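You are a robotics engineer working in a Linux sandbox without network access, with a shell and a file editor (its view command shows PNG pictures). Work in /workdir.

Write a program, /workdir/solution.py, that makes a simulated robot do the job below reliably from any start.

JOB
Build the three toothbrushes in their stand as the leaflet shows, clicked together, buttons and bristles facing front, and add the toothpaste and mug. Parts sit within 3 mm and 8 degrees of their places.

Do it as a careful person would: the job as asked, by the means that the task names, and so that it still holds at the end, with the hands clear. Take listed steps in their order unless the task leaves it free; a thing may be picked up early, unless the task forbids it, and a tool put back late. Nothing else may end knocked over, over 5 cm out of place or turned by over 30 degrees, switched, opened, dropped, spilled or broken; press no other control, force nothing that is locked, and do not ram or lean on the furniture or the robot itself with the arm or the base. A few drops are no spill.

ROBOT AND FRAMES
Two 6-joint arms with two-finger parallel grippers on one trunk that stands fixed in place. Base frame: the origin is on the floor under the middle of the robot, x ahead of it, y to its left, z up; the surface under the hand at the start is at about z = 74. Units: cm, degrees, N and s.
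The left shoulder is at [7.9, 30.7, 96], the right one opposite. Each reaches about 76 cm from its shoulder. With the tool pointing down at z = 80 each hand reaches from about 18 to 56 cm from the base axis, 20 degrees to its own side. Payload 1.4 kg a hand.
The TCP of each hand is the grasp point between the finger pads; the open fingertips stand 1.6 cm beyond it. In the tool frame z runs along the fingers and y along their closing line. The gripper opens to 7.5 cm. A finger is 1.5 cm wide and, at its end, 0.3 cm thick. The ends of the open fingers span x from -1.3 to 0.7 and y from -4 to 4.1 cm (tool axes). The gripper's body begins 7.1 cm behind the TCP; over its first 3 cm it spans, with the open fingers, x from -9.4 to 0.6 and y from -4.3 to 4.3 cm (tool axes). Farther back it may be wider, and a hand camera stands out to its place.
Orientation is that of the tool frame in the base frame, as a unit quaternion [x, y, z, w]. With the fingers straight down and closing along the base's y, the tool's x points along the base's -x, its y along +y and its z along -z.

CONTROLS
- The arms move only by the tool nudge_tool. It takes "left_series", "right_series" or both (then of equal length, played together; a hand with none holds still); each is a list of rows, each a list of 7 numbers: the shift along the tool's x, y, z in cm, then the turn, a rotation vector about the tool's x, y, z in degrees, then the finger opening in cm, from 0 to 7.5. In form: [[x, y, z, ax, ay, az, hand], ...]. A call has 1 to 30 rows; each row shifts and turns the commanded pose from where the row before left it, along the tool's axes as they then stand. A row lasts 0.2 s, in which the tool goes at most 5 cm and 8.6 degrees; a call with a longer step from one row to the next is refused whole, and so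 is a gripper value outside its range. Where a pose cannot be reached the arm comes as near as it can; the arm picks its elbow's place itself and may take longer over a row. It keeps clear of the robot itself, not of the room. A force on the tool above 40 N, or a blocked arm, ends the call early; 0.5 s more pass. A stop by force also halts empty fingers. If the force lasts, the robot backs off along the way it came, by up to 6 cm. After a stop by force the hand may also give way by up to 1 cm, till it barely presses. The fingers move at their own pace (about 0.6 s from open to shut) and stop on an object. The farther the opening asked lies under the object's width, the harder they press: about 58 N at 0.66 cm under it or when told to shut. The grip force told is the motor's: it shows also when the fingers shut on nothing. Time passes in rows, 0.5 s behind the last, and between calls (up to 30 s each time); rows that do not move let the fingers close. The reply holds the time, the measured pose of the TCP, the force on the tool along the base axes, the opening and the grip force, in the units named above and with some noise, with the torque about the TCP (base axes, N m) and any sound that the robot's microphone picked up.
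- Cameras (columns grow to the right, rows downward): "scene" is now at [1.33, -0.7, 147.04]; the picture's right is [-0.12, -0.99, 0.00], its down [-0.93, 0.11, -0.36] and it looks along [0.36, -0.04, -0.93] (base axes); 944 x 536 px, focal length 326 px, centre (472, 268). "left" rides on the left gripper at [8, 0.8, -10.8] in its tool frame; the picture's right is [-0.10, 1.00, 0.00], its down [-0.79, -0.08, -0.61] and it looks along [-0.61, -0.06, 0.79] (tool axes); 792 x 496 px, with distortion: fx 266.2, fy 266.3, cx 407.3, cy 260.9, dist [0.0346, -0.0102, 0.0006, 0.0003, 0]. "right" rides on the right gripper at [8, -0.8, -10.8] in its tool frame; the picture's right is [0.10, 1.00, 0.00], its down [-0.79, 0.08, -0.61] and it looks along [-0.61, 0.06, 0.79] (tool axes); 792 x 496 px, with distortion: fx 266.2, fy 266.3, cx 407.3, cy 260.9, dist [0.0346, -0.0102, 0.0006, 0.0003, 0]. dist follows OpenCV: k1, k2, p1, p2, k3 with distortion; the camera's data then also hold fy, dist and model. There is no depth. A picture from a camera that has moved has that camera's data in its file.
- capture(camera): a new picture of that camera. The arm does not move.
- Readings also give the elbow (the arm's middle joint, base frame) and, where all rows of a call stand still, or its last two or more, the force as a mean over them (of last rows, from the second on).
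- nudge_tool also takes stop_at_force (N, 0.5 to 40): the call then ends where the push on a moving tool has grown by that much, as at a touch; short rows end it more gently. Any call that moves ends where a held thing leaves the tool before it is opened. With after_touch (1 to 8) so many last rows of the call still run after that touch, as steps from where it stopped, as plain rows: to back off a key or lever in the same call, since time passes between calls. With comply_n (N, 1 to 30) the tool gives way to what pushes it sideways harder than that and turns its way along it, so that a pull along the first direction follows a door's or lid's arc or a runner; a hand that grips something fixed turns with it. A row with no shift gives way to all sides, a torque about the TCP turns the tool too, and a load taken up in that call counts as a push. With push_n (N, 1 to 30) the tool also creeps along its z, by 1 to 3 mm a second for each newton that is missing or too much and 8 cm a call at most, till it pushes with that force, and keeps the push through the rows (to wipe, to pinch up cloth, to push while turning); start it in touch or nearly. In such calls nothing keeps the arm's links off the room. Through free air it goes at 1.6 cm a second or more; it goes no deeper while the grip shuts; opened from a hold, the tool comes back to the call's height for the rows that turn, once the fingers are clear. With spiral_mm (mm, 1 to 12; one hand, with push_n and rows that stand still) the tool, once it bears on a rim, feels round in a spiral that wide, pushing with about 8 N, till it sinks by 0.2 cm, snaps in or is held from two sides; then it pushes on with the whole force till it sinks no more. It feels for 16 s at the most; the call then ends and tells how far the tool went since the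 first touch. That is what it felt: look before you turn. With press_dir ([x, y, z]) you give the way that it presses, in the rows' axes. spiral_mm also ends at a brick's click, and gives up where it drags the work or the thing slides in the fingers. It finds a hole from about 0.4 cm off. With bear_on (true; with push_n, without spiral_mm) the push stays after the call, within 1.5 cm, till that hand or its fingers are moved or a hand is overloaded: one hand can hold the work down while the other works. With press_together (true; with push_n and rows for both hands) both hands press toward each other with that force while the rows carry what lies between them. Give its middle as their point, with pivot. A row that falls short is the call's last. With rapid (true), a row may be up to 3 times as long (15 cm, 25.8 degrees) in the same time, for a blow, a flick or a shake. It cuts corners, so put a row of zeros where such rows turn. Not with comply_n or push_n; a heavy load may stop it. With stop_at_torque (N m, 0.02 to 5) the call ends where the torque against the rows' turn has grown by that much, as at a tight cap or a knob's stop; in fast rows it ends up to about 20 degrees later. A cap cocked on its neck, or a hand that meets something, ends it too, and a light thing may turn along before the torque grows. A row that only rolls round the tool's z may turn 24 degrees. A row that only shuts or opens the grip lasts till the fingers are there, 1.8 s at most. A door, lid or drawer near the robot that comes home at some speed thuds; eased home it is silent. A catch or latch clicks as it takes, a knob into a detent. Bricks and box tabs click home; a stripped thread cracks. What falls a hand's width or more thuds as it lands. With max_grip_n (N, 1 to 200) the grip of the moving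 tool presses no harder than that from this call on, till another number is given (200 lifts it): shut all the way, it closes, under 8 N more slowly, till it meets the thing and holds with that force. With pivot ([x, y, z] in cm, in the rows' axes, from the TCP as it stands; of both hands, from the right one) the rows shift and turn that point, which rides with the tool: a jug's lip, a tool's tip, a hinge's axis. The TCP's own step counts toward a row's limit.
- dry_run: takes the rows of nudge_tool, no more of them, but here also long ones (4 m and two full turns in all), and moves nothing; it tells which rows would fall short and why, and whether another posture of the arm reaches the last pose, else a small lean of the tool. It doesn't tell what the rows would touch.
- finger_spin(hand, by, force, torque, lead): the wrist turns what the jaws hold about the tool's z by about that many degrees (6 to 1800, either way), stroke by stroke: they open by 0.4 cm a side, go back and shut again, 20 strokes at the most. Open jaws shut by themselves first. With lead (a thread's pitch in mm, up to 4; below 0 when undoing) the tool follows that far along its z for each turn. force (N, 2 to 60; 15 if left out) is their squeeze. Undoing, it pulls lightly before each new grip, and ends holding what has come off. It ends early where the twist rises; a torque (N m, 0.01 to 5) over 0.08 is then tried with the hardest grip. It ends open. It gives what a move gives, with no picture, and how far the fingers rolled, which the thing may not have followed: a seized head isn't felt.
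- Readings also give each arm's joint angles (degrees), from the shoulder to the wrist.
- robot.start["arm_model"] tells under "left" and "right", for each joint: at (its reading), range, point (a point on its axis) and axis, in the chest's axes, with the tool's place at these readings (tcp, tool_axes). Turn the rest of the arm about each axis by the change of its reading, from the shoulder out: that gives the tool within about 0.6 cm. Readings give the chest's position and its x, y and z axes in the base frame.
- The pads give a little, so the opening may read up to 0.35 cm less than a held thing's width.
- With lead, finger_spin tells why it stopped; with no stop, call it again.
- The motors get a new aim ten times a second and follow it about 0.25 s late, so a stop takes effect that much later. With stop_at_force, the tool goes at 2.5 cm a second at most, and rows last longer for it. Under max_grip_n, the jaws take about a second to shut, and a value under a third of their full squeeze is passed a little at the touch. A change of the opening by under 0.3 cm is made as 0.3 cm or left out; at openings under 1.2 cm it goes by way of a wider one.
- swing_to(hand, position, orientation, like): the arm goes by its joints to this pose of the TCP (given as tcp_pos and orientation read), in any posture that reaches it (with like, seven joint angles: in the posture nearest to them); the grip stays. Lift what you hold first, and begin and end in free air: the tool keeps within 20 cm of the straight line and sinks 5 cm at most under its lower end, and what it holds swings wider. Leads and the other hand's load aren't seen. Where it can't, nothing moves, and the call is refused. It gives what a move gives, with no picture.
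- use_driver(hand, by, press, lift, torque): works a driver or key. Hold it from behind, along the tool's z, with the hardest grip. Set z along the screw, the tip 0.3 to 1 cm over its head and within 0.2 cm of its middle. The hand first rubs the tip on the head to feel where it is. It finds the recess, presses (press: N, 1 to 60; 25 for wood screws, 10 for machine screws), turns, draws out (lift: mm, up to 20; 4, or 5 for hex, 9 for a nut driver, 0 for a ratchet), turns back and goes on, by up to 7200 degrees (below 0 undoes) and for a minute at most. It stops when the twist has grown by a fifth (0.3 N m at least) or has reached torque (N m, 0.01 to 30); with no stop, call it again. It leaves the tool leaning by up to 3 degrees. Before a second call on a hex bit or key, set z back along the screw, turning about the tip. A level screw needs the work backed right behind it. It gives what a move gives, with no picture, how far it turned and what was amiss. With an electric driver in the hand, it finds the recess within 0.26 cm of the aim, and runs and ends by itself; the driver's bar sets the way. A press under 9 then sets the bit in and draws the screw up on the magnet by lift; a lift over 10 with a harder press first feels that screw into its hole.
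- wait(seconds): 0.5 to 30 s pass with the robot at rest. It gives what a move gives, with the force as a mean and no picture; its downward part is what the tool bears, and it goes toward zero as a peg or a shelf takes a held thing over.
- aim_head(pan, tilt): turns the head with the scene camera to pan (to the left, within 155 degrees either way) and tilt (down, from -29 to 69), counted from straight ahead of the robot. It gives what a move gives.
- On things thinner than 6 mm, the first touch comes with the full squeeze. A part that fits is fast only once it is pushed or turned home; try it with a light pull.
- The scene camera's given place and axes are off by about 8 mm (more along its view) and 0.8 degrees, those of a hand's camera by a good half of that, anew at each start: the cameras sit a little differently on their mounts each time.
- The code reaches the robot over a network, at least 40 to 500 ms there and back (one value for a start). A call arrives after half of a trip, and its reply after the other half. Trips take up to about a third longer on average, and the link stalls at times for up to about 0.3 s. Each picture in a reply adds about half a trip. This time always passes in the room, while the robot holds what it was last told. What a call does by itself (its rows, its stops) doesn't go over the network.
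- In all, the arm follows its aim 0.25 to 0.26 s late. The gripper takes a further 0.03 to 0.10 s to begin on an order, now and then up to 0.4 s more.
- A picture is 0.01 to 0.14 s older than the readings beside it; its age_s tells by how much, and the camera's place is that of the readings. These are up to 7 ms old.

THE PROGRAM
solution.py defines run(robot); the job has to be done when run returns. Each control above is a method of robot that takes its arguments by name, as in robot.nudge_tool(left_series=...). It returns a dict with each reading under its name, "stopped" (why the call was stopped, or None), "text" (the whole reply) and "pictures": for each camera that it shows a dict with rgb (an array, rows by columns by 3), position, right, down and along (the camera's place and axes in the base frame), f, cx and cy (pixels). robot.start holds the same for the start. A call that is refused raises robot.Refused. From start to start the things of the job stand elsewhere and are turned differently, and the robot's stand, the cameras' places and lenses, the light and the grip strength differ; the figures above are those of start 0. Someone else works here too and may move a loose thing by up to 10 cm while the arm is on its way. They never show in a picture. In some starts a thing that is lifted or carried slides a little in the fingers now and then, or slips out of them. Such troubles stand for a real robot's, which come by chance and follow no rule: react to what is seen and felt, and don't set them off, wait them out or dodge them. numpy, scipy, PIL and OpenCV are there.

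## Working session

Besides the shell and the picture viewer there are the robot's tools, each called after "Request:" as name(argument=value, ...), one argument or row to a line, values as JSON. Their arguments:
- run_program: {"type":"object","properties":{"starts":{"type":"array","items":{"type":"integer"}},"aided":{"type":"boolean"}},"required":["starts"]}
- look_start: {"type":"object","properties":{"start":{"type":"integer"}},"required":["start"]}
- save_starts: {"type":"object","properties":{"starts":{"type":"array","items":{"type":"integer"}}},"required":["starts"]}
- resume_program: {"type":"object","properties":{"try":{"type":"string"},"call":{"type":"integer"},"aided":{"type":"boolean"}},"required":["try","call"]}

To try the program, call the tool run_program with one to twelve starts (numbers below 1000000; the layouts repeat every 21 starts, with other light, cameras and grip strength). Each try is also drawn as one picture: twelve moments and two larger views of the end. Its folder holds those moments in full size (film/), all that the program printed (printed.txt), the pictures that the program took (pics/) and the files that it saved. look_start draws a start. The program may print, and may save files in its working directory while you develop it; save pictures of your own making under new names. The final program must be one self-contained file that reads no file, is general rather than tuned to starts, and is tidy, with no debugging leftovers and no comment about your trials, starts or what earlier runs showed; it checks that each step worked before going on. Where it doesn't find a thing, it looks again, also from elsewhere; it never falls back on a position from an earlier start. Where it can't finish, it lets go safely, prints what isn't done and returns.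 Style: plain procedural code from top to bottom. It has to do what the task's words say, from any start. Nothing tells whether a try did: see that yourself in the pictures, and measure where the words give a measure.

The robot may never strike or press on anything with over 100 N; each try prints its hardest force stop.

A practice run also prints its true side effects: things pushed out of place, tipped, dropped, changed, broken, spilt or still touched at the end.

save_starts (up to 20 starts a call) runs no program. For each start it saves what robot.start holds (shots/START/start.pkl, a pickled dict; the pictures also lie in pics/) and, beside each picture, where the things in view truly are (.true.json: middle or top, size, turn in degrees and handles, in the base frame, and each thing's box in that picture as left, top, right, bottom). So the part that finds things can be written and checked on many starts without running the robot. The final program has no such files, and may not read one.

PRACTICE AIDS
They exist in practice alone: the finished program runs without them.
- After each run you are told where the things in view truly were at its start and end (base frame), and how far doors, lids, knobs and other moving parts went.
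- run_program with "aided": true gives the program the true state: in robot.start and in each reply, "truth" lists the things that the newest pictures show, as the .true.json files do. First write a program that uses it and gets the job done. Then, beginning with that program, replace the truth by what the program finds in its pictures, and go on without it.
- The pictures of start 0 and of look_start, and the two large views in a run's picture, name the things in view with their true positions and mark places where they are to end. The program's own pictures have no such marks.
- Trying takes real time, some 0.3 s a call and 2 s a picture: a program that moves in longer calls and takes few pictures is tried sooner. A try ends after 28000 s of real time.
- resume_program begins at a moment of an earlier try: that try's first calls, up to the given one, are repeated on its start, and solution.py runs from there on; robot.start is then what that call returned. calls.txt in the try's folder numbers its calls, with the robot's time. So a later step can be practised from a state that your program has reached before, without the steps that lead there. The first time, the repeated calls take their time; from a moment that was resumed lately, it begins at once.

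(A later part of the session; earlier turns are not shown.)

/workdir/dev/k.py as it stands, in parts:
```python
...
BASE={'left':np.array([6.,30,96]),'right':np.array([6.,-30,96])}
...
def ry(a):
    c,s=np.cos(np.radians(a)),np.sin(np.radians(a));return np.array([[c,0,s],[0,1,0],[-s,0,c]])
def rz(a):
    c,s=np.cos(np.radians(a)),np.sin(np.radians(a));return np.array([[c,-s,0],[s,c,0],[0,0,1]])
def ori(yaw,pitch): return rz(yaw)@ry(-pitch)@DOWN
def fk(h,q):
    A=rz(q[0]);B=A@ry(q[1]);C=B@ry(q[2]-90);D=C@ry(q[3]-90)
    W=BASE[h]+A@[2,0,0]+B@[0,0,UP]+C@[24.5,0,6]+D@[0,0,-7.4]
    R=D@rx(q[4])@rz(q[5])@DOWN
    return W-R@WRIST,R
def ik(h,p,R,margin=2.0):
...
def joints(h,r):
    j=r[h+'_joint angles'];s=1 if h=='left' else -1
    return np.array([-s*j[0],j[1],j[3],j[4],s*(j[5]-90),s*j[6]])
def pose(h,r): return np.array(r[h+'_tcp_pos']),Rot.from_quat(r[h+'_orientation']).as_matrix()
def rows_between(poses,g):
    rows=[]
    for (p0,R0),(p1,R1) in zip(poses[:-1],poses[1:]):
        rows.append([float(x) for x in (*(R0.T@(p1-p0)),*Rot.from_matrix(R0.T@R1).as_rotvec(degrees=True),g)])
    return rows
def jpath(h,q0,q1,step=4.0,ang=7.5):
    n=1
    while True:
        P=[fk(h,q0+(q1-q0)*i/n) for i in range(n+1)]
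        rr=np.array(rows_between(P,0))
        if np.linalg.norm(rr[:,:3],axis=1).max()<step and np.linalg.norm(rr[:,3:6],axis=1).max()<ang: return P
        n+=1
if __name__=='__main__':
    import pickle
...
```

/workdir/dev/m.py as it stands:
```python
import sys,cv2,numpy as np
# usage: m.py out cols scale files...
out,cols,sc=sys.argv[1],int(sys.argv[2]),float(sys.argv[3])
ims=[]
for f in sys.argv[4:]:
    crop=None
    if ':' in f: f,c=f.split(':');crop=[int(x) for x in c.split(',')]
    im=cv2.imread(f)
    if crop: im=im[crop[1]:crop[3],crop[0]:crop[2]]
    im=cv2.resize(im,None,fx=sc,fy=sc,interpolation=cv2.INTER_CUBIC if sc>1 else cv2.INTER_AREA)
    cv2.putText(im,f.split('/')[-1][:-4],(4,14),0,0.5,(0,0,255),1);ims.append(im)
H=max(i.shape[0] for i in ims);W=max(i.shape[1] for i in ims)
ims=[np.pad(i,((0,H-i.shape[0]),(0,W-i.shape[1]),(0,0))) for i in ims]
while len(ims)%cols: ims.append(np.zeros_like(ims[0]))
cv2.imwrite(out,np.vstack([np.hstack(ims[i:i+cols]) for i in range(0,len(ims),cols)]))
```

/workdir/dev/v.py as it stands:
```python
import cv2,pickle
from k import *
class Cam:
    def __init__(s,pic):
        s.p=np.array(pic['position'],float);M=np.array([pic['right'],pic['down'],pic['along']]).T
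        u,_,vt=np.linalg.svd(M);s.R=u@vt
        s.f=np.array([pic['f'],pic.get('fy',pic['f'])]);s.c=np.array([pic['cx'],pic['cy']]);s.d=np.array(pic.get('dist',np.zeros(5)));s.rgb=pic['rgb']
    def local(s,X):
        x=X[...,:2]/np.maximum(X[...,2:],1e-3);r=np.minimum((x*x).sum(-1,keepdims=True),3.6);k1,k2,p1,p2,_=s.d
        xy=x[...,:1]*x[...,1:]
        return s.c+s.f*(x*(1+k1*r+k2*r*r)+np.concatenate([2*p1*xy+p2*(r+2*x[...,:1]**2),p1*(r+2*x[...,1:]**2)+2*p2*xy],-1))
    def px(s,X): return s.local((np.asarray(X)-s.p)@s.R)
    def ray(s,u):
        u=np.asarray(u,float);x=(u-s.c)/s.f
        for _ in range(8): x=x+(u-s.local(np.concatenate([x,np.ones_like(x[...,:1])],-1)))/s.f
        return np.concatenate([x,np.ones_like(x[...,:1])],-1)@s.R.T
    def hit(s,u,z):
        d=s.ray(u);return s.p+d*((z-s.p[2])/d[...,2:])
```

View /workdir/dev/a.png

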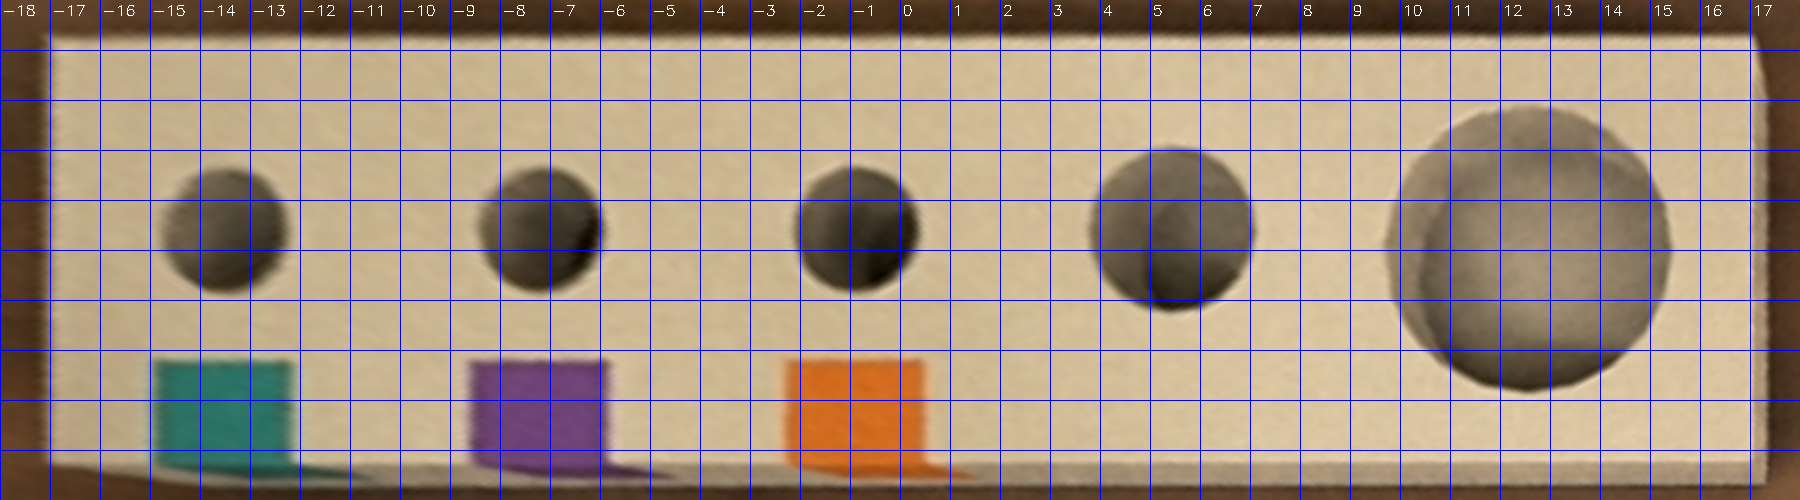

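```bash
cd /workdir/dev; cat >> v.py <<'E'
def sample(img,u):
    u=np.asarray(u,np.float32);sh=u.shape[:-1];m=u.reshape(-1,2)
    from scipy.ndimage import map_coordinates
    return np.stack([map_coordinates(img[...,k],[m[:,1],m[:,0]],order=1,mode='nearest') for k in range(img.shape[2])],-1).reshape(*sh,-1)
def edges(img,u,n,reach,want):
    """want: (N,3) colour direction of the change along n"""
    s=np.arange(-reach-2.5,reach+2.51,0.5);t=n[:,::-1]*[1,-1]
    g=u[:,None]+s[None,:,None]*n[:,None]
    prof=sum(sample(img,g+k*t[:,None]) for k in(-0.8,0,0.8))/3
    d=np.einsum('nsc,nc->ns',prof[:,2:]-prof[:,:-2],want);s=s[1:-1]
    sc=d*np.exp(-0.5*(s/(reach+1))**2);sc[:,:4]=-1e9;sc[:,-4:]=-1e9
    i=sc.argmax(1);k=np.arange(len(u))[:,None];w=i[:,None]+np.arange(-4,5)
    pk=d[k[:,0],i];v=np.maximum(d[k,w]-0.3*pk[:,None],0)+1e-9
    off=(v*s[w]).sum(1)/v.sum(1)
    ok=(pk>6)&(d[k,w].max(1)<=pk*1.05)
    return off,pk,ok
E
cat > t3.py <<'E'
from v import *
from scipy.optimize import least_squares
import sys
G0=dict(L=17,W=4.25,x0=-13.5,x1=-7.2,x2=-0.9,x3=5.4,x4=12.5,y0=.4,y3=.4,y4=0,r0=1.25,r3=1.65,r4=2.86,tw=1.4,ty=-2.2,H=2.8,bias=0.)
GREY=np.ones(3)/3**.5
TAB={0:np.array([-.8,-.35,-.25]),1:np.array([-.5,-.8,-.15]),2:np.array([0,-.6,-.8])}
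def model(G):
    P=[];N=[];Wn=[];K=[]
    def line(a,b,n,want,k,m):
        p=np.linspace(a,b,m+2)[1:-1];P.append(p);N.append(np.tile(n,(m,1)));Wn.append(np.tile(want/np.linalg.norm(want),(m,1)));K.extend([k]*m)
    L,W,H=G['L'],G['W'],G['H']
    line([-L,W,H],[L,W,H],[0,1,0],-GREY,0,60);line([-L,-W,H],[L,-W,H],[0,-1,0],-GREY,1,60)
    line([L,-W,H],[L,W,H],[1,0,0],-GREY,2,16);line([-L,-W,H],[-L,W,H],[-1,0,0],-GREY,3,16)
    for i in range(5):
        x=G[f'x{i}'];j=0 if i<3 else i;y=G[f'y{j}'];r=G[f'r{j}'];a=np.linspace(0,2*np.pi,25 if i<4 else 41)[:-1]
        n=np.stack([np.cos(a),np.sin(a),0*a],1);P.append([x,y,H]+r*n);N.append(-n);Wn.append(np.tile(-GREY,(len(a),1)));K.extend([4+i]*len(a))
        if i<3:
            w=G['tw'];ty=G['ty']
            line([x-w,ty,H],[x+w,ty,H],[0,-1,0],TAB[i],9,7);line([x-w,-W,H],[x-w,ty,H],[1,0,0],TAB[i],9,6);line([x+w,-W,H],[x+w,ty,H],[-1,0,0],TAB[i],9,6)
    return np.concatenate(P),np.concatenate(N).astype(float),np.concatenate(Wn),np.array(K)
def proj(c,x,P): return c.local(P@Rot.from_rotvec(x[:3]).as_matrix().T+x[3:])
def fit(c,x,G,reaches=(24,16,10,6,4,2.5,2)):
    P,N,Wn,K=model(G);img=c.rgb.astype(np.float32);dark=cv2.dilate((cv2.GaussianBlur(img,(0,0),1.5).max(2)<0).astype(np.uint8),np.ones((5,5)))
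    T=np.cross(N,[0,0,1]);x0=x.copy()
    for reach in reaches:
        u=proj(c,x,P);t=proj(c,x,P+0.01*T)-u;n=t[:,::-1]*[1,-1];n/=np.linalg.norm(n,axis=1,keepdims=True)+1e-12
        n*=np.sign(((proj(c,x,P+0.01*N)-u)*n).sum(1))[:,None]
        vis=(u[:,0]>4)&(u[:,0]<787)&(u[:,1]>4)&(u[:,1]<225+np.abs(u[:,0]-400)*1.0)&(u[:,1]<400)&((P@Rot.from_rotvec(x[:3]).as_matrix().T+x[3:])[:,2]>2)
        vis&=~((K==1)&(np.abs(P[:,:1]-[-13.5,-7.2,-.9]).min(1)<1.7))
        off,pk,ok=edges(img,u,n,reach,Wn);ok&=vis;tgt=u+off[:,None]*n
        f=lambda y:np.r_[((proj(c,y,P[ok])-tgt[ok])*n[ok]).sum(1),(y-x0)*np.r_[[3]*3,[.1]*3]]
        r=least_squares(f,x,loss='cauchy',f_scale=max(reach/5,0.3));x=r.x
    res=r.fun[:-6];good=np.abs(res)<0.7;idx=np.where(ok)[0][good]
    return x,idx,tgt[idx],n[idx],good.sum()/max(vis.sum(),1),np.sqrt(np.mean(res[good]**2))
if __name__=='__main__':
  out=[]
  for s,(sx,sy,yaw) in {4:(47.1,-2.4,90),10:(51,0,-90),15:(46,10,-90)}.items():
    L=pickle.load(open(f'/workdir/runs/005_start{s}/log.pkl','rb'))
    for e in L[1:]:
        c=Cam(e['pic']);x=np.r_[Rot.from_matrix(c.R.T@rz(yaw)).as_rotvec(),c.R.T@([sx,sy,74]-c.p)]
        best=max((fit(c,x,G0,rr) for rr in((24,16,10,6,4,2.5,2),(12,12,8,6,4,2.5,2),(36,30,24,16,10,6,4,2.5,2))),key=lambda a:len(a[1]))
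        x,idx,tgt,n,frac,rms=best
        c.rgb=None
        out.append(dict(s=s,h=e['cam'],c=c,x=x,idx=idx,tgt=tgt,n=n,frac=frac,rms=rms,read=e['read'],stand=(sx,sy,yaw)))
    print(s,np.array([o['frac'] for o in out if o['s']==s]).round(2),np.median([o['rms'] for o in out if o['s']==s]))
  pickle.dump(out,open('fits.pkl','wb'))
E
time python3 t3.py
cat > t4.py <<'E'
from t3 import *
out=[o for o in pickle.load(open('fits.pkl','rb')) if o['frac']>0.7 and len(o['idx'])>150]
keys=[k for k in G0 if k not in('H','x0','y4')]
for sel in (None,(4,'left'),(4,'right'),(10,'left'),(10,'right'),(15,'left'),(15,'right')):
  O=[o for o in out if sel is None or (o['s'],o['h'])==sel]
  kk=[k for k in keys if k!='L'] +['x0','y4']
  G=dict(G0)
  for it in range(3):
    A=np.zeros((len(kk),len(kk)));b=np.zeros(len(kk));rs=[]
    Ps=[model(G)[0]]+[model({**G,k:G[k]+1e-3})[0] for k in kk]
    for o in O:
        f=lambda x,P,bi:((proj(o['c'],x,P[o['idx']])-o['tgt'])*o['n']).sum(1)+bi
        r=f(o['x'],Ps[0],G['bias']);Jx=np.stack([(f(o['x']+1e-5*e,Ps[0],G['bias'])-r)/1e-5 for e in np.eye(6)],1)
        Jg=np.stack([(f(o['x'],P,G['bias']+(1e-3 if k=='bias' else 0))-r)/1e-3 for k,P in zip(kk,Ps[1:])],1)
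        Pi=np.linalg.pinv(Jx);o['x']=o['x']-Pi@r;r=r-Jx@Pi@r;Jg=Jg-Jx@Pi@Jg;A+=Jg.T@Jg;b+=Jg.T@r;rs.append(r)
    d=-np.linalg.solve(A,b)
    for k,v in zip(kk,d): G[k]+=v
  print(sel,len(O),np.concatenate(rs).std().round(3),{k:round(float(v),3) for k,v in G.items()})
E
python3 t4.py
```

```text
4 [0.86 0.64 1.   0.69 0.99 0.58 1.   0.99 0.96 1.   0.99 1.   0.99 1.   0.99 0.65 0.98 0.96 0.99 0.97 0.98 0.96 1.   0.99 0.98 0.37 0.51 0.98 1.   0.78 0.86 1.   1.   0.86 0.99 1.   1.   0.47 1.   0.98 0.75 1.   1.
 0.99] 0.1975451492647965
10 [1.   1.   1.   0.99 1.   1.   1.   1.   1.   1.   1.   0.99 0.88 1.   1.   1.   1.   0.99 1.   1.   1.   1.   0.97 0.98 1.   1.   1.   1.   0.99 1.   1.   1.   0.99 1.   1.   0.98 0.99 1.   1.   1.   0.98 0.53 1.
 1.  ] 0.1475377176509165
15 [1.   0.99 1.   1.   0.97 1.   0.99 1.   1.   0.99 0.9  0.99 1.   0.92 0.99 1.   0.91 0.99 0.98 0.99 1.   0.96 0.77 0.32 0.98 0.97 0.72 0.93 0.26 0.98 0.6  0.41 0.95 0.95 0.95 0.57 0.5  0.97 0.9  0.32 0.59 0.59 0.33
 0.7 ] 0.1778036719956509
None 113 0.14 {'L': 17.0, 'W': 4.251, 'x0': -13.507, 'x1': -7.198, 'x2': -0.894, 'x3': 5.409, 'x4': 12.511, 'y0': 0.402, 'y3': 0.4, 'y4': -0.003, 'r0': 1.258, 'r3': 1.656, 'r4': 2.864, 'tw': 1.404, 'ty': -2.192, 'H': 2.8, 'bias': 0.171}
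(4, 'left') 18 0.136 {'L': 17.0, 'W': 4.251, 'x0': -13.52, 'x1': -7.216, 'x2': -0.912, 'x3': 5.395, 'x4': 12.505, 'y0': 0.391, 'y3': 0.389, 'y4': -0.005, 'r0': 1.259, 'r3': 1.66, 'r4': 2.869, 'tw': 1.407, 'ty': -2.227, 'H': 2.8, 'bias': 0.179}
(4, 'right') 19 0.126 {'L': 17.0, 'W': 4.242, 'x0': -13.509, 'x1': -7.203, 'x2': -0.899, 'x3': 5.401, 'x4': 12.504, 'y0': 0.394, 'y3': 0.393, 'y4': -0.004, 'r0': 1.26, 'r3': 1.659, 'r4': 2.868, 'tw': 1.404, 'ty': -2.224, 'H': 2.8, 'bias': 0.232}
(10, 'left') 22 0.106 {'L': 17.0, 'W': 4.256, 'x0': -13.493, 'x1': -7.177, 'x2': -0.869, 'x3': 5.431, 'x4': 12.525, 'y0': 0.406, 'y3': 0.404, 'y4': -0.002, 'r0': 1.259, 'r3': 1.655, 'r4': 2.861, 'tw': 1.406, 'ty': -2.18, 'H': 2.8, 'bias': 0.139}
(10, 'right') 21 0.12 {'L': 17.0, 'W': 4.251, 'x0': -13.517, 'x1': -7.209, 'x2': -0.906, 'x3': 5.403, 'x4': 12.51, 'y0': 0.406, 'y3': 0.404, 'y4': -0.003, 'r0': 1.26, 'r3': 1.661, 'r4': 2.867, 'tw': 1.406, 'ty': -2.178, 'H': 2.8, 'bias': 0.161}
(15, 'left') 22 0.121 {'L': 17.0, 'W': 4.249, 'x0': -13.502, 'x1': -7.189, 'x2': -0.883, 'x3': 5.42, 'x4': 12.516, 'y0': 0.406, 'y3': 0.406, 'y4': -0.004, 'r0': 1.258, 'r3': 1.655, 'r4': 2.862, 'tw': 1.403, 'ty': -2.181, 'H': 2.8, 'bias': 0.149}
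(15, 'right') 11 0.164 {'L': 17.0, 'W': 4.25, 'x0': -13.509, 'x1': -7.197, 'x2': -0.897, 'x3': 5.405, 'x4': 12.51, 'y0': 0.409, 'y3': 0.407, 'y4': 0.001, 'r0': 1.252, 'r3': 1.653, 'r4': 2.867, 'tw': 1.405, 'ty': -2.177, 'H': 2.8, 'bias': 0.271}
real	0m40.259s
user	0m39.956s
sys	0m0.451s
```

```bash
cd /workdir/dev; cat > t5.py <<'E'
from t3 import *
out=[o for o in pickle.load(open('fits.pkl','rb')) if o['frac']>0.8 and len(o['idx'])>150]
def feats(q):
    a2=np.radians(q[1]);a3=np.radians(q[1]+q[2]-BEND);al=np.radians(180-q[1]-q[2]-q[3])
    return a2,a3,al
for mode in ('off','flex','all'):
 for sel in ((4,'left'),(4,'right'),(10,'left'),(10,'right'),(15,'left'),(15,'right')):
    O=[o for o in out if (o['s'],o['h'])==sel];h=sel[1]
    for o in O:
        sx,sy,yaw=o['stand'];Rs=Rot.from_rotvec(o['x'][:3]).as_matrix()
        o['R']=rz(yaw)@Rs.T;o['p']=np.array([sx,sy,74])-o['R']@o['x'][3:]
        p,R=pose(h,o['read']);o['q']=ik(h,p,R,0);o['q']=joints(h,o['read']) if o['q'] is None else o['q']
        p,R=fk(h,o['q']);o['mp']=R.T@(o['c'].p-p);o['mR']=R.T@o['c'].R
    def res(x,show=False):
        rr=[]
        for o in O:
            q=o['q'].copy();a2,a3,al=feats(q)
            p,R=fk(h,q);W=p+R@WRIST;com=W+R@[1,0,7]-BASE[h];er=rz(q[0])[:,0]
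            rc=com@er-2;r3=rc-UP*np.sin(a2);r4=r3-FORE*np.sin(a3)
            ax5=rz(q[0])@ry(-np.degrees(al))@[1,0,0];t5=np.cross(R@[1,0,7],[0,0,-1])@ax5;t6=np.cross(R@[1,0,7],[0,0,-1])@R[:,2]
            q+=x[:6]
            if mode!='off': q[1:]+=x[12:17]*[(rc-30)/10,(r3-20)/10,r4/10,t5/10,t6]
            if mode=='all': q+=x[17:23]*(o['q']-[0,30,80,60,0,0])/100
            p,R=fk(h,q);cp=p+R@(o['mp']+x[6:9]);cR=R@Rot.from_rotvec(x[9:12],degrees=True).as_matrix()@o['mR']
            rr.append(np.r_[(o['p']-cp)*10,Rot.from_matrix(o['R']@cR.T).as_rotvec(degrees=True)*4])
        rr=np.array(rr)
        if show: return rr
        return np.r_[rr.ravel(),x[:6]/5,x[6:9]/.5,x[9:12]/.5,x[12:]/3]
    if mode=='off':
        rr=res(np.zeros(23),True);print('  raw mean',rr.mean(0)/[1,1,1,4,4,4],'sd',rr.std(0)/[1,1,1,4,4,4])
    r=least_squares(res,np.zeros(23),loss='soft_l1');rr=res(r.x,True)
    print(mode,sel,len(O),'rms mm/deg',(rr.std(0)/[1,1,1,4,4,4]).round(2),'q',r.x[:6].round(2),'cam',r.x[6:12].round(2),r.x[12:17].round(2) if mode!='off' else '',r.x[17:].round(2) if mode=='all' else '')
E
python3 t5.py
```

```text
  raw mean [ 8.132 -1.004 -1.398  2.214 -0.274 -1.954] sd [2.346 6.741 3.983 0.631 0.485 0.437]
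off (4, 'left') 18 rms mm/deg [1.05 1.3  0.94 0.19 0.18 0.12] q [-0.25  1.17 -0.72  0.76  1.24 -2.2 ] cam [-1.04 -0.13 -0.02 -0.42 -0.2   0.03]  
  raw mean [ 1.793  2.064 -1.101  0.655  1.337 -3.672] sd [7.376 4.189 3.17  0.601 0.891 0.498]
off (4, 'right') 17 rms mm/deg [0.79 0.6  1.28 0.14 0.16 0.15] q [-0.64  0.26  0.15  0.41  0.57 -3.35] cam [-0.84 -0.11  0.15 -0.05 -0.12  0.06]  
  raw mean [-1.064  0.784 -7.978 -2.522 -0.58   1.2  ] sd [2.069 2.465 3.008 0.341 0.562 0.514]
off (10, 'left') 22 rms mm/deg [1.47 2.22 1.73 0.22 0.15 0.2 ] q [ 0.4  -1.55  2.91 -3.04 -2.06  1.16] cam [-0.14  0.18  0.5  -0.79 -0.21 -0.04]  
  raw mean [-1.433 -1.787 -1.857  0.601  1.575 -2.182] sd [5.555 3.664 2.179 0.436 0.497 0.481]
off (10, 'right') 21 rms mm/deg [1.25 0.95 1.   0.18 0.23 0.19] q [-0.88  0.06  0.47  0.39  1.1  -1.66] cam [-0.18  0.27  0.03 -0.08  0.21 -0.04]  
  raw mean [ 6.513  1.527 -0.023  0.906  2.303  2.958] sd [5.77  3.651 2.218 0.836 0.507 0.235]
off (15, 'left') 22 rms mm/deg [1.28 2.44 2.49 0.24 0.18 0.18] q [ 1.09  1.89 -1.52  2.27 -0.31  1.89] cam [-0.5  -0.11 -0.22 -0.62 -0.27  0.  ]  
  raw mean [13.885 -1.394  1.454 -4.995  2.223  2.461] sd [3.539 6.374 2.643 0.805 0.504 0.349]
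off (15, 'right') 9 rms mm/deg [2.64 3.64 1.96 0.24 0.3  0.15] q [-0.83  3.59 -7.31  8.59 -2.2   3.73] cam [-0.67 -0.19  1.13 -0.37  0.01  0.01]  
flex (4, 'left') 18 rms mm/deg [1.06 1.15 0.75 0.15 0.17 0.12] q [-0.28  1.14 -1.19  0.77  1.3  -2.18] cam [-1.06 -0.11 -0.04 -0.42 -0.15  0.03] [ 0.04  0.65 -0.31 -0.84  0.25] 
flex (4, 'right') 17 rms mm/deg [0.83 0.59 1.02 0.12 0.14 0.15] q [-0.65  0.05  0.23  0.42  0.55 -3.34] cam [-0.83 -0.11  0.21 -0.07 -0.14  0.06] [ 0.16 -0.27  0.67 -0.2   0.6 ] 
flex (10, 'left') 22 rms mm/deg [1.33 2.31 0.93 0.28 0.17 0.2 ] q [ 0.34 -1.95  3.61 -3.13 -1.95  1.21] cam [-0.08  0.22  0.56 -0.77 -0.2  -0.05] [ 0.31 -0.96  0.71  0.83 -0.75] 
flex (10, 'right') 21 rms mm/deg [1.2  0.87 0.97 0.18 0.19 0.18] q [-0.9   0.03  0.1   0.52  1.07 -1.67] cam [-0.18  0.28  0.1  -0.11  0.15 -0.04] [0.03 0.31 0.32 0.14 1.14] 
flex (15, 'left') 22 rms mm/deg [1.25 2.29 1.37 0.25 0.17 0.19] q [ 1.01  2.24 -2.61  2.42 -0.27  1.96] cam [-0.54 -0.08 -0.21 -0.58 -0.28 -0.  ] [-0.36  1.68 -1.29 -1.16  0.14] 
flex (15, 'right') 9 rms mm/deg [2.53 3.69 1.29 0.29 0.24 0.14] q [-0.86  4.15 -7.44  8.46 -2.21  3.78] cam [-0.67 -0.17  1.11 -0.37 -0.01  0.01] [-0.35  0.14  0.59 -0.41  0.35] 
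all (4, 'left') 18 rms mm/deg [1.02 0.91 0.74 0.15 0.17 0.11] q [-0.7   1.28 -1.02  0.55  1.31 -2.15] cam [-1.02 -0.09 -0.15 -0.4  -0.17  0.03] [ 0.07  0.37  0.24 -0.95  0.23] [-1.17  0.47  0.93  1.14 -0.39 -0.08]
all (4, 'right') 17 rms mm/deg [0.73 0.63 1.02 0.12 0.12 0.12] q [-0.54  0.27  0.41  0.14  0.55 -3.36] cam [-0.85 -0.12  0.03 -0.05 -0.01  0.06] [-0.09  0.03 -0.25  1.08  0.44] [-0.28 -0.37 -1.33 -1.68  1.52 -0.13]
all (10, 'left') 22 rms mm/deg [1.05 1.15 1.11 0.24 0.17 0.25] q [ 1.07 -1.53  3.76 -3.31 -2.03  1.12] cam [-0.11  0.2   0.5  -0.78 -0.17 -0.05] [-0.23 -0.55 -0.37  0.47 -0.56] [ 1.82 -0.89 -2.76 -2.75  0.22 -0.14]
all (10, 'right') 21 rms mm/deg [1.07 0.9  0.97 0.18 0.18 0.18] q [-0.84  0.26  0.07  0.31  1.08 -1.66] cam [-0.2   0.28  0.04 -0.08  0.11 -0.04] [-0.16  0.52  0.5  -0.51  1.3 ] [-0.17  0.21 -0.4   0.43 -0.76 -0.08]
all (15, 'left') 22 rms mm/deg [1.27 1.6  1.21 0.24 0.16 0.23] q [ 0.68  2.81 -2.99  2.23 -0.26  1.94] cam [-0.49 -0.09 -0.24 -0.58 -0.2   0.  ] [-0.92  2.15 -0.52 -0.13 -0.71] [-1.52  2.88  0.86  2.08  1.    0.01]
all (15, 'right') 9 rms mm/deg [1.19 2.45 1.09 0.31 0.34 0.3 ] q [ 0.69  4.16 -5.68  6.72 -2.23  3.72] cam [-0.65 -0.22  0.12 -0.15 -0.    0.02] [ 0.19 -0.57  1.55 -0.09 -0.56] [-3.91 -0.82  2.65  2.3   0.36 -0.03]
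```

```bash
cd /workdir/dev; cat > t6.py <<'E'
from t3 import *
allo=pickle.load(open('fits.pkl','rb'))
for a,b in zip(allo[:-1],allo[1:]):
    b['dir']=np.sign(joints(b['h'],b['read'])-joints(a['h'],a['read'])) if (a['s'],a['h'])==(b['s'],b['h']) else np.zeros(6)
allo[0]['dir']=np.zeros(6)
out=[o for o in allo if o['frac']>0.8 and len(o['idx'])>150]
P=model(G0)[0]
for mode in ('off','dir','len'):
 for sel in ((4,'left'),(4,'right'),(10,'left'),(10,'right'),(15,'left')):
    O=[o for o in out if (o['s'],o['h'])==sel];h=sel[1]
    for o in O:
        p,R=pose(h,o['read']);o['q']=ik(h,p,R,0);o['q']=joints(h,o['read']) if o['q'] is None else o['q']
        p,R=fk(h,o['q']);o['mp']=R.T@(o['c'].p-p);o['mR']=R.T@o['c'].R
        f=lambda x:((proj(o['c'],x,P[o['idx']])-o['tgt'])*o['n']).sum(1)
        J=np.stack([(f(o['x']+1e-5*e)-f(o['x']))/1e-5 for e in np.eye(6)],1)
        C=np.linalg.inv(J.T@J)*0.6**2+np.diag([np.radians(.05)**2]*3+[.03**2]*3);o['W']=np.linalg.cholesky(np.linalg.inv(C)).T
    def res(x,show=False):
        rr=[];ee=[]
        for o in O:
            q=o['q']+x[:6];sx,sy,yaw=o['stand']
            if mode!='off': q=q+x[15:21]*o['dir']
            p,R=fk(h,q)
            if mode=='len':
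                A=rz(q[0]);B=A@ry(q[1]);C=B@ry(q[2]-90);p=p+B@[0,x[21],x[22]]+C@[x[23],x[24],0]+[0,0,x[25]]
                Rb=Rot.from_rotvec([x[26],x[27],0],degrees=True).as_matrix();p=BASE[h]+Rb@(p-BASE[h]);R=Rb@R
            cp=p+R@(o['mp']+x[6:9]);cR=R@Rot.from_rotvec(x[9:12],degrees=True).as_matrix()@o['mR']
            y=np.r_[Rot.from_matrix(cR.T@rz(yaw+x[14])).as_rotvec(),cR.T@(np.array([sx+x[12],sy+x[13],74])-cp)]
            if y[:3]@o['x'][:3]<0: y[:3]*=1-2*np.pi/np.linalg.norm(y[:3])
            rr.append(o['W']@(y-o['x']))
            Rs=Rot.from_rotvec(o['x'][:3]).as_matrix();Ry=Rot.from_rotvec(y[:3]).as_matrix();tc=o['mR'].T@-o['mp']
            ee.append(np.r_[rz(-q[0])@rz(yaw)@(Rs.T@(tc-o['x'][3:])-Ry.T@(tc-y[3:]))*10,rz(-q[0])@rz(yaw)@Rot.from_matrix(Rs.T@Ry).as_rotvec(degrees=True)])
        if show: return np.array(ee)
        return np.r_[np.ravel(rr),x[:6]/5,x[6:9]/.5,x[9:12]/.5,x[12:14]/.05,x[14]/.3,x[15:]/1]
    r=least_squares(res,np.zeros(28),loss='soft_l1');rr=res(r.x,True)
    print(mode,sel,len(O),'cost',round(r.cost),'rms mm/deg',rr.std(0).round(2),'q',r.x[:6].round(2),'cam',r.x[6:12].round(2),r.x[15:21].round(2) if mode!='off' else '',r.x[21:].round(2) if mode=='len' else '')
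E
python3 t6.py
cd /workdir; cat > solution.py <<'E'
import sys,pickle,time
sys.path.insert(0,'/workdir/dev')
from k import *
def run(robot):
    S=robot.start;last=[S];log=[];G={'left':7.5,'right':7.5}
    def go(h,q,g=None):
        if g is not None: G[h]=g
        P=jpath(h,joints(h,last[0]),q);rows=rows_between(P,G[h])+[[0,0,0,0,0,0,G[h]]]*3
        for i in range(0,len(rows),30): last[0]=robot.nudge_tool(**{h+'_series':rows[i:i+30]})
        if last[0]['stopped']: print(last[0]['text'])
    def to(h,p,yaw,pitch,g=None):
        q=ik(h,p,ori(yaw,pitch));assert q is not None,(h,p,yaw,pitch);go(h,q,g)
    def cap(c,tag):
        r=robot.capture(camera=c);p=dict(r['pictures'][c])
        log.append(dict(cam=c,tag=tag,pic=p,read={k:v for k,v in last[0].items() if k not in('pictures','truth')},truth=r['truth']))
    # hands look at each other
    to('right',[40,-22,104],20,20);to('right',[42,-10,100],80,53)
    to('left',[42,14,102],-10,30)
    for g in(7.5,2.5,0):
        to('left',[42,14,102],-10,30,g);cap('right','hand');cap('left','own')
    to('left',[40,12,102],-50,30,7.5);cap('right','hand')
    to('left',[40,12,102],-90,30,7.5);cap('right','hand');cap('left','hand')
    to('left',[40,12,102],-90,30,0);cap('right','hand');cap('left','hand')
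    to('left',[42,20,100],30,30,7.5);cap('right','hand')
    to('right',[40,-25,100],20,20)
    to('left',[34,24,94],0,10,0);
    for a in ([34,22,84],-10,10),([36,20,80],-30,30),([44,32,83],30,20):
        pass
    for p,yaw,pitch in (([40,30,92],0,10),([38,31,82],20,20),([38,31,90],20,20),([46,28,90],-20,10),([47,20,84],-50,10),([47,20,92],-50,10),([38,12,90],-60,10),([37,11,80],-60,30),([37,11,92],-60,10),([55,10,92],-60,30),([58,22,90],20,30),([58,22,100],20,30)):
        to('left',p,yaw,pitch,0);cap('left','part')
    to('left',[35,35,100],0,20)
    for p,yaw,pitch in (([36,-38,92],10,10),([35,-41,84],20,20),([35,-41,86],20,50),([35,-41,96],20,20),([46,-38,92],20,0),([46,-44,92],80,10),([46,-30,92],-70,10),([44,-24,88],-70,10),([44,-24,98],-70,10)):
        to('right',p,yaw,pitch,0);cap('right','part')
    pickle.dump(log,open('log.pkl','wb'))
E
```

```text
off (4, 'left') 18 cost 111 rms mm/deg [0.57 0.88 0.92 0.2  0.18 0.11] q [-0.42  0.23  0.36  0.66  1.14 -2.1 ] cam [-0.92 -0.17  0.12 -0.5  -0.21  0.06]  
off (4, 'right') 17 cost 127 rms mm/deg [0.48 0.95 1.04 0.12 0.19 0.13] q [-0.75  0.55 -0.05  0.52  0.8  -3.38] cam [-0.87 -0.1   0.01  0.02 -0.18  0.06]  
off (10, 'left') 22 cost 212 rms mm/deg [0.42 0.81 0.95 0.15 0.15 0.17] q [ 1.05  0.14  0.36 -2.18 -2.21  0.7 ] cam [-0.09  0.25  0.46 -0.6  -0.16 -0.05]  
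off (10, 'right') 21 cost 215 rms mm/deg [0.8  0.85 1.13 0.2  0.29 0.15] q [-0.94  0.37  0.18  0.76  1.24 -1.99] cam [-0.11  0.26 -0.09 -0.07 -0.01 -0.04]  
off (15, 'left') 22 cost 215 rms mm/deg [0.74 0.81 1.11 0.22 0.19 0.15] q [ 0.75 -0.13  1.27  1.74 -0.58  2.72] cam [-0.36 -0.14 -0.18 -0.8  -0.33  0.04]  
dir (4, 'left') 18 cost 77 rms mm/deg [0.57 0.7  0.78 0.21 0.16 0.09] q [-0.38  0.63 -0.05  0.73  1.16 -2.18] cam [-0.9  -0.12  0.02 -0.47 -0.27  0.05] [-0.09 -0.04 -0.   -0.05 -0.   -0.02] 
dir (4, 'right') 17 cost 93 rms mm/deg [0.45 0.58 0.97 0.14 0.17 0.09] q [-0.82  0.64 -0.01  0.43  0.86 -3.28] cam [-0.9  -0.06 -0.06  0.03 -0.13  0.06] [-0.12 -0.02 -0.07 -0.03 -0.03 -0.01] 
dir (10, 'left') 22 cost 182 rms mm/deg [0.34 0.7  0.94 0.12 0.16 0.15] q [ 1.06  0.22  0.29 -2.21 -2.16  0.71] cam [-0.12  0.23  0.45 -0.61 -0.16 -0.05] [-0.09  0.02  0.02  0.02 -0.11 -0.11] 
dir (10, 'right') 21 cost 198 rms mm/deg [0.78 0.78 1.14 0.17 0.28 0.15] q [-0.95  0.7  -0.15  0.71  1.26 -1.93] cam [-0.09  0.28 -0.19 -0.07  0.07 -0.04] [-0.09 -0.02  0.03  0.03  0.03 -0.08] 
dir (15, 'left') 22 cost 183 rms mm/deg [0.74 0.59 1.08 0.23 0.18 0.08] q [ 0.79 -0.01  1.19  1.73 -0.58  2.55] cam [-0.35 -0.16 -0.22 -0.79 -0.32  0.03] [-0.12  0.   -0.01  0.03 -0.01 -0.01] 
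len (4, 'left') 18 cost 58 rms mm/deg [0.37 0.67 0.67 0.18 0.15 0.11] q [-0.07  1.35 -0.22  0.78  1.07 -2.13] cam [-0.94 -0.11  0.01 -0.37 -0.14  0.05] [-0.1  -0.03 -0.   -0.02 -0.01 -0.04] [-0.1   0.07  0.06 -0.1  -0.15 -0.22 -0.73]
len (4, 'right') 17 cost 37 rms mm/deg [0.43 0.53 0.55 0.09 0.15 0.05] q [-0.74  0.73 -0.43  0.95  1.15 -3.41] cam [-0.9  -0.1  -0.08 -0.03 -0.14  0.08] [-0.11 -0.04 -0.07 -0.01 -0.07 -0.03] [-0.01  0.15 -0.15 -0.01 -0.64 -0.26 -0.69]
len (10, 'left') 22 cost 99 rms mm/deg [0.38 0.6  0.31 0.08 0.08 0.14] q [ 1.26  1.13 -0.26 -2.04 -2.8   0.91] cam [-0.13  0.25  0.37 -0.71 -0.13 -0.04] [-0.08 -0.05 -0.07 -0.04 -0.05 -0.03] [-0.01  0.04 -0.06 -0.01 -0.26  0.23 -0.94]
len (10, 'right') 21 cost 79 rms mm/deg [0.45 0.46 0.55 0.1  0.22 0.08] q [-1.15  0.52 -0.1   1.31  1.84 -2.22] cam [-0.16  0.25 -0.26  0.03  0.12 -0.02] [-0.12 -0.06 -0.12 -0.03 -0.06 -0.08] [ 0.11  0.15  0.01  0.11 -0.87 -0.32 -1.06]
len (15, 'left') 22 cost 79 rms mm/deg [0.46 0.47 0.46 0.1  0.12 0.06] q [ 0.79  1.01 -0.48  3.16 -0.88  2.67] cam [-0.46 -0.15 -0.46 -0.75 -0.17  0.02] [-0.12  0.02  0.08  0.02 -0.05 -0.03] [ 0.    0.06 -0.22  0.   -1.21  0.06 -1.27]
```

Request:
run_program(
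  starts=[10],
  aided=true,
)

```text
start 10: the program ran to its end; ended at 81 s after 67 calls; force stops 0; side effects: none; picture: runs/006_start10/film.png
truly, at the start (base frame, cm): toothbrush stand middle [51.0, 0.0, 75.4], turned -90.0 degrees; battery sleeve middle [45.1, 36.6, 76.4], turned -176.0 degrees; toothbrush battery middle [63.3, -5.5, 76.5], turned 88.0 degrees; battery sleeve middle [49.1, 43.2, 76.4], turned -28.0 degrees; toothbrush battery middle [42.8, 6.9, 76.5], turned 102.0 degrees; battery sleeve middle [51.0, 26.5, 76.4], turned -73.0 degrees; toothbrush battery middle [60.4, -22.0, 76.5], turned 151.0 degrees; toothpaste tube middle [66.1, 30.1, 80.3], turned 174.0 degrees; tooth mug middle [62.7, 10.0, 78.2], turned 12.0 degrees; motor unit middle [49.1, -35.8, 80.0], turned -72.0 degrees; brush head middle [44.3, -44.2, 78.5], turned -72.0 degrees; motor unit middle [51.2, -42.0, 80.0], turned -72.0 degrees; brush head middle [40.3, -31.9, 78.5], turned -72.0 degrees; motor unit middle [47.1, -29.7, 80.0], turned -72.0 degrees; brush head middle [42.3, -38.1, 78.5], turned -72.0 degrees; peg board middle [45.8, -36.9, 75.3], turned -72.0 degrees
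truly, at the end (base frame, cm): toothbrush stand middle [51.0, 0.0, 75.4], turned -90.0 degrees; battery sleeve middle [45.1, 36.6, 76.4], turned -176.0 degrees; toothbrush battery middle [63.3, -5.5, 76.5], turned 88.0 degrees; battery sleeve middle [49.1, 43.2, 76.4], turned -28.0 degrees; toothbrush battery middle [42.8, 6.9, 76.5], turned 102.0 degrees; battery sleeve middle [51.0, 26.5, 76.4], turned -73.0 degrees; toothbrush battery middle [60.4, -22.0, 76.5], turned 151.0 degrees; toothpaste tube middle [66.1, 30.1, 80.3], turned 174.0 degrees; tooth mug middle [62.7, 10.0, 78.2], turned 12.0 degrees; motor unit middle [49.1, -35.8, 80.0], turned -72.0 degrees; brush head middle [44.3, -44.2, 78.5], turned -72.0 degrees; motor unit middle [51.2, -42.0, 80.0], turned -72.0 degrees; brush head middle [40.3, -31.9, 78.5], turned -72.0 degrees; motor unit middle [47.1, -29.7, 80.0], turned -72.0 degrees; brush head middle [42.3, -38.1, 78.5], turned -72.0 degrees; peg board middle [45.8, -36.9, 75.3], turned -72.0 degrees
```

```bash
cd /workdir/dev; cat > t7.py <<'E'
from v import *
L=pickle.load(open('/workdir/runs/006_start10/log.pkl','rb'))
import os;os.makedirs('p6',exist_ok=True)
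for i,e in enumerate(L): cv2.imwrite(f'p6/{i:02d}.png',e['pic']['rgb'][:,:,::-1]);print(i,e['cam'],e['tag'],end='; ')
E
python3 t7.py; python3 m.py a.png 2 1 p6/00.png p6/04.png p6/06.png p6/07.png p6/08.png p6/11.png; python3 m.py b.png 4 0.6 p6/1[2-9].png p6/2*.png p6/3[0-1].png
```

```text
0 right hand; 1 left own; 2 right hand; 3 left own; 4 right hand; 5 left own; 6 right hand; 7 right hand; 8 left hand; 9 right hand; 10 left hand; 11 right hand; 12 left part; 13 left part; 14 left part; 15 left part; 16 left part; 17 left part; 18 left part; 19 left part; 20 left part; 21 left part; 22 left part; 23 left part; 24 right part; 25 right part; 26 right part; 27 right part; 28 right part; 29 right part; 30 right part; 31 right part; 32 right part; 
```

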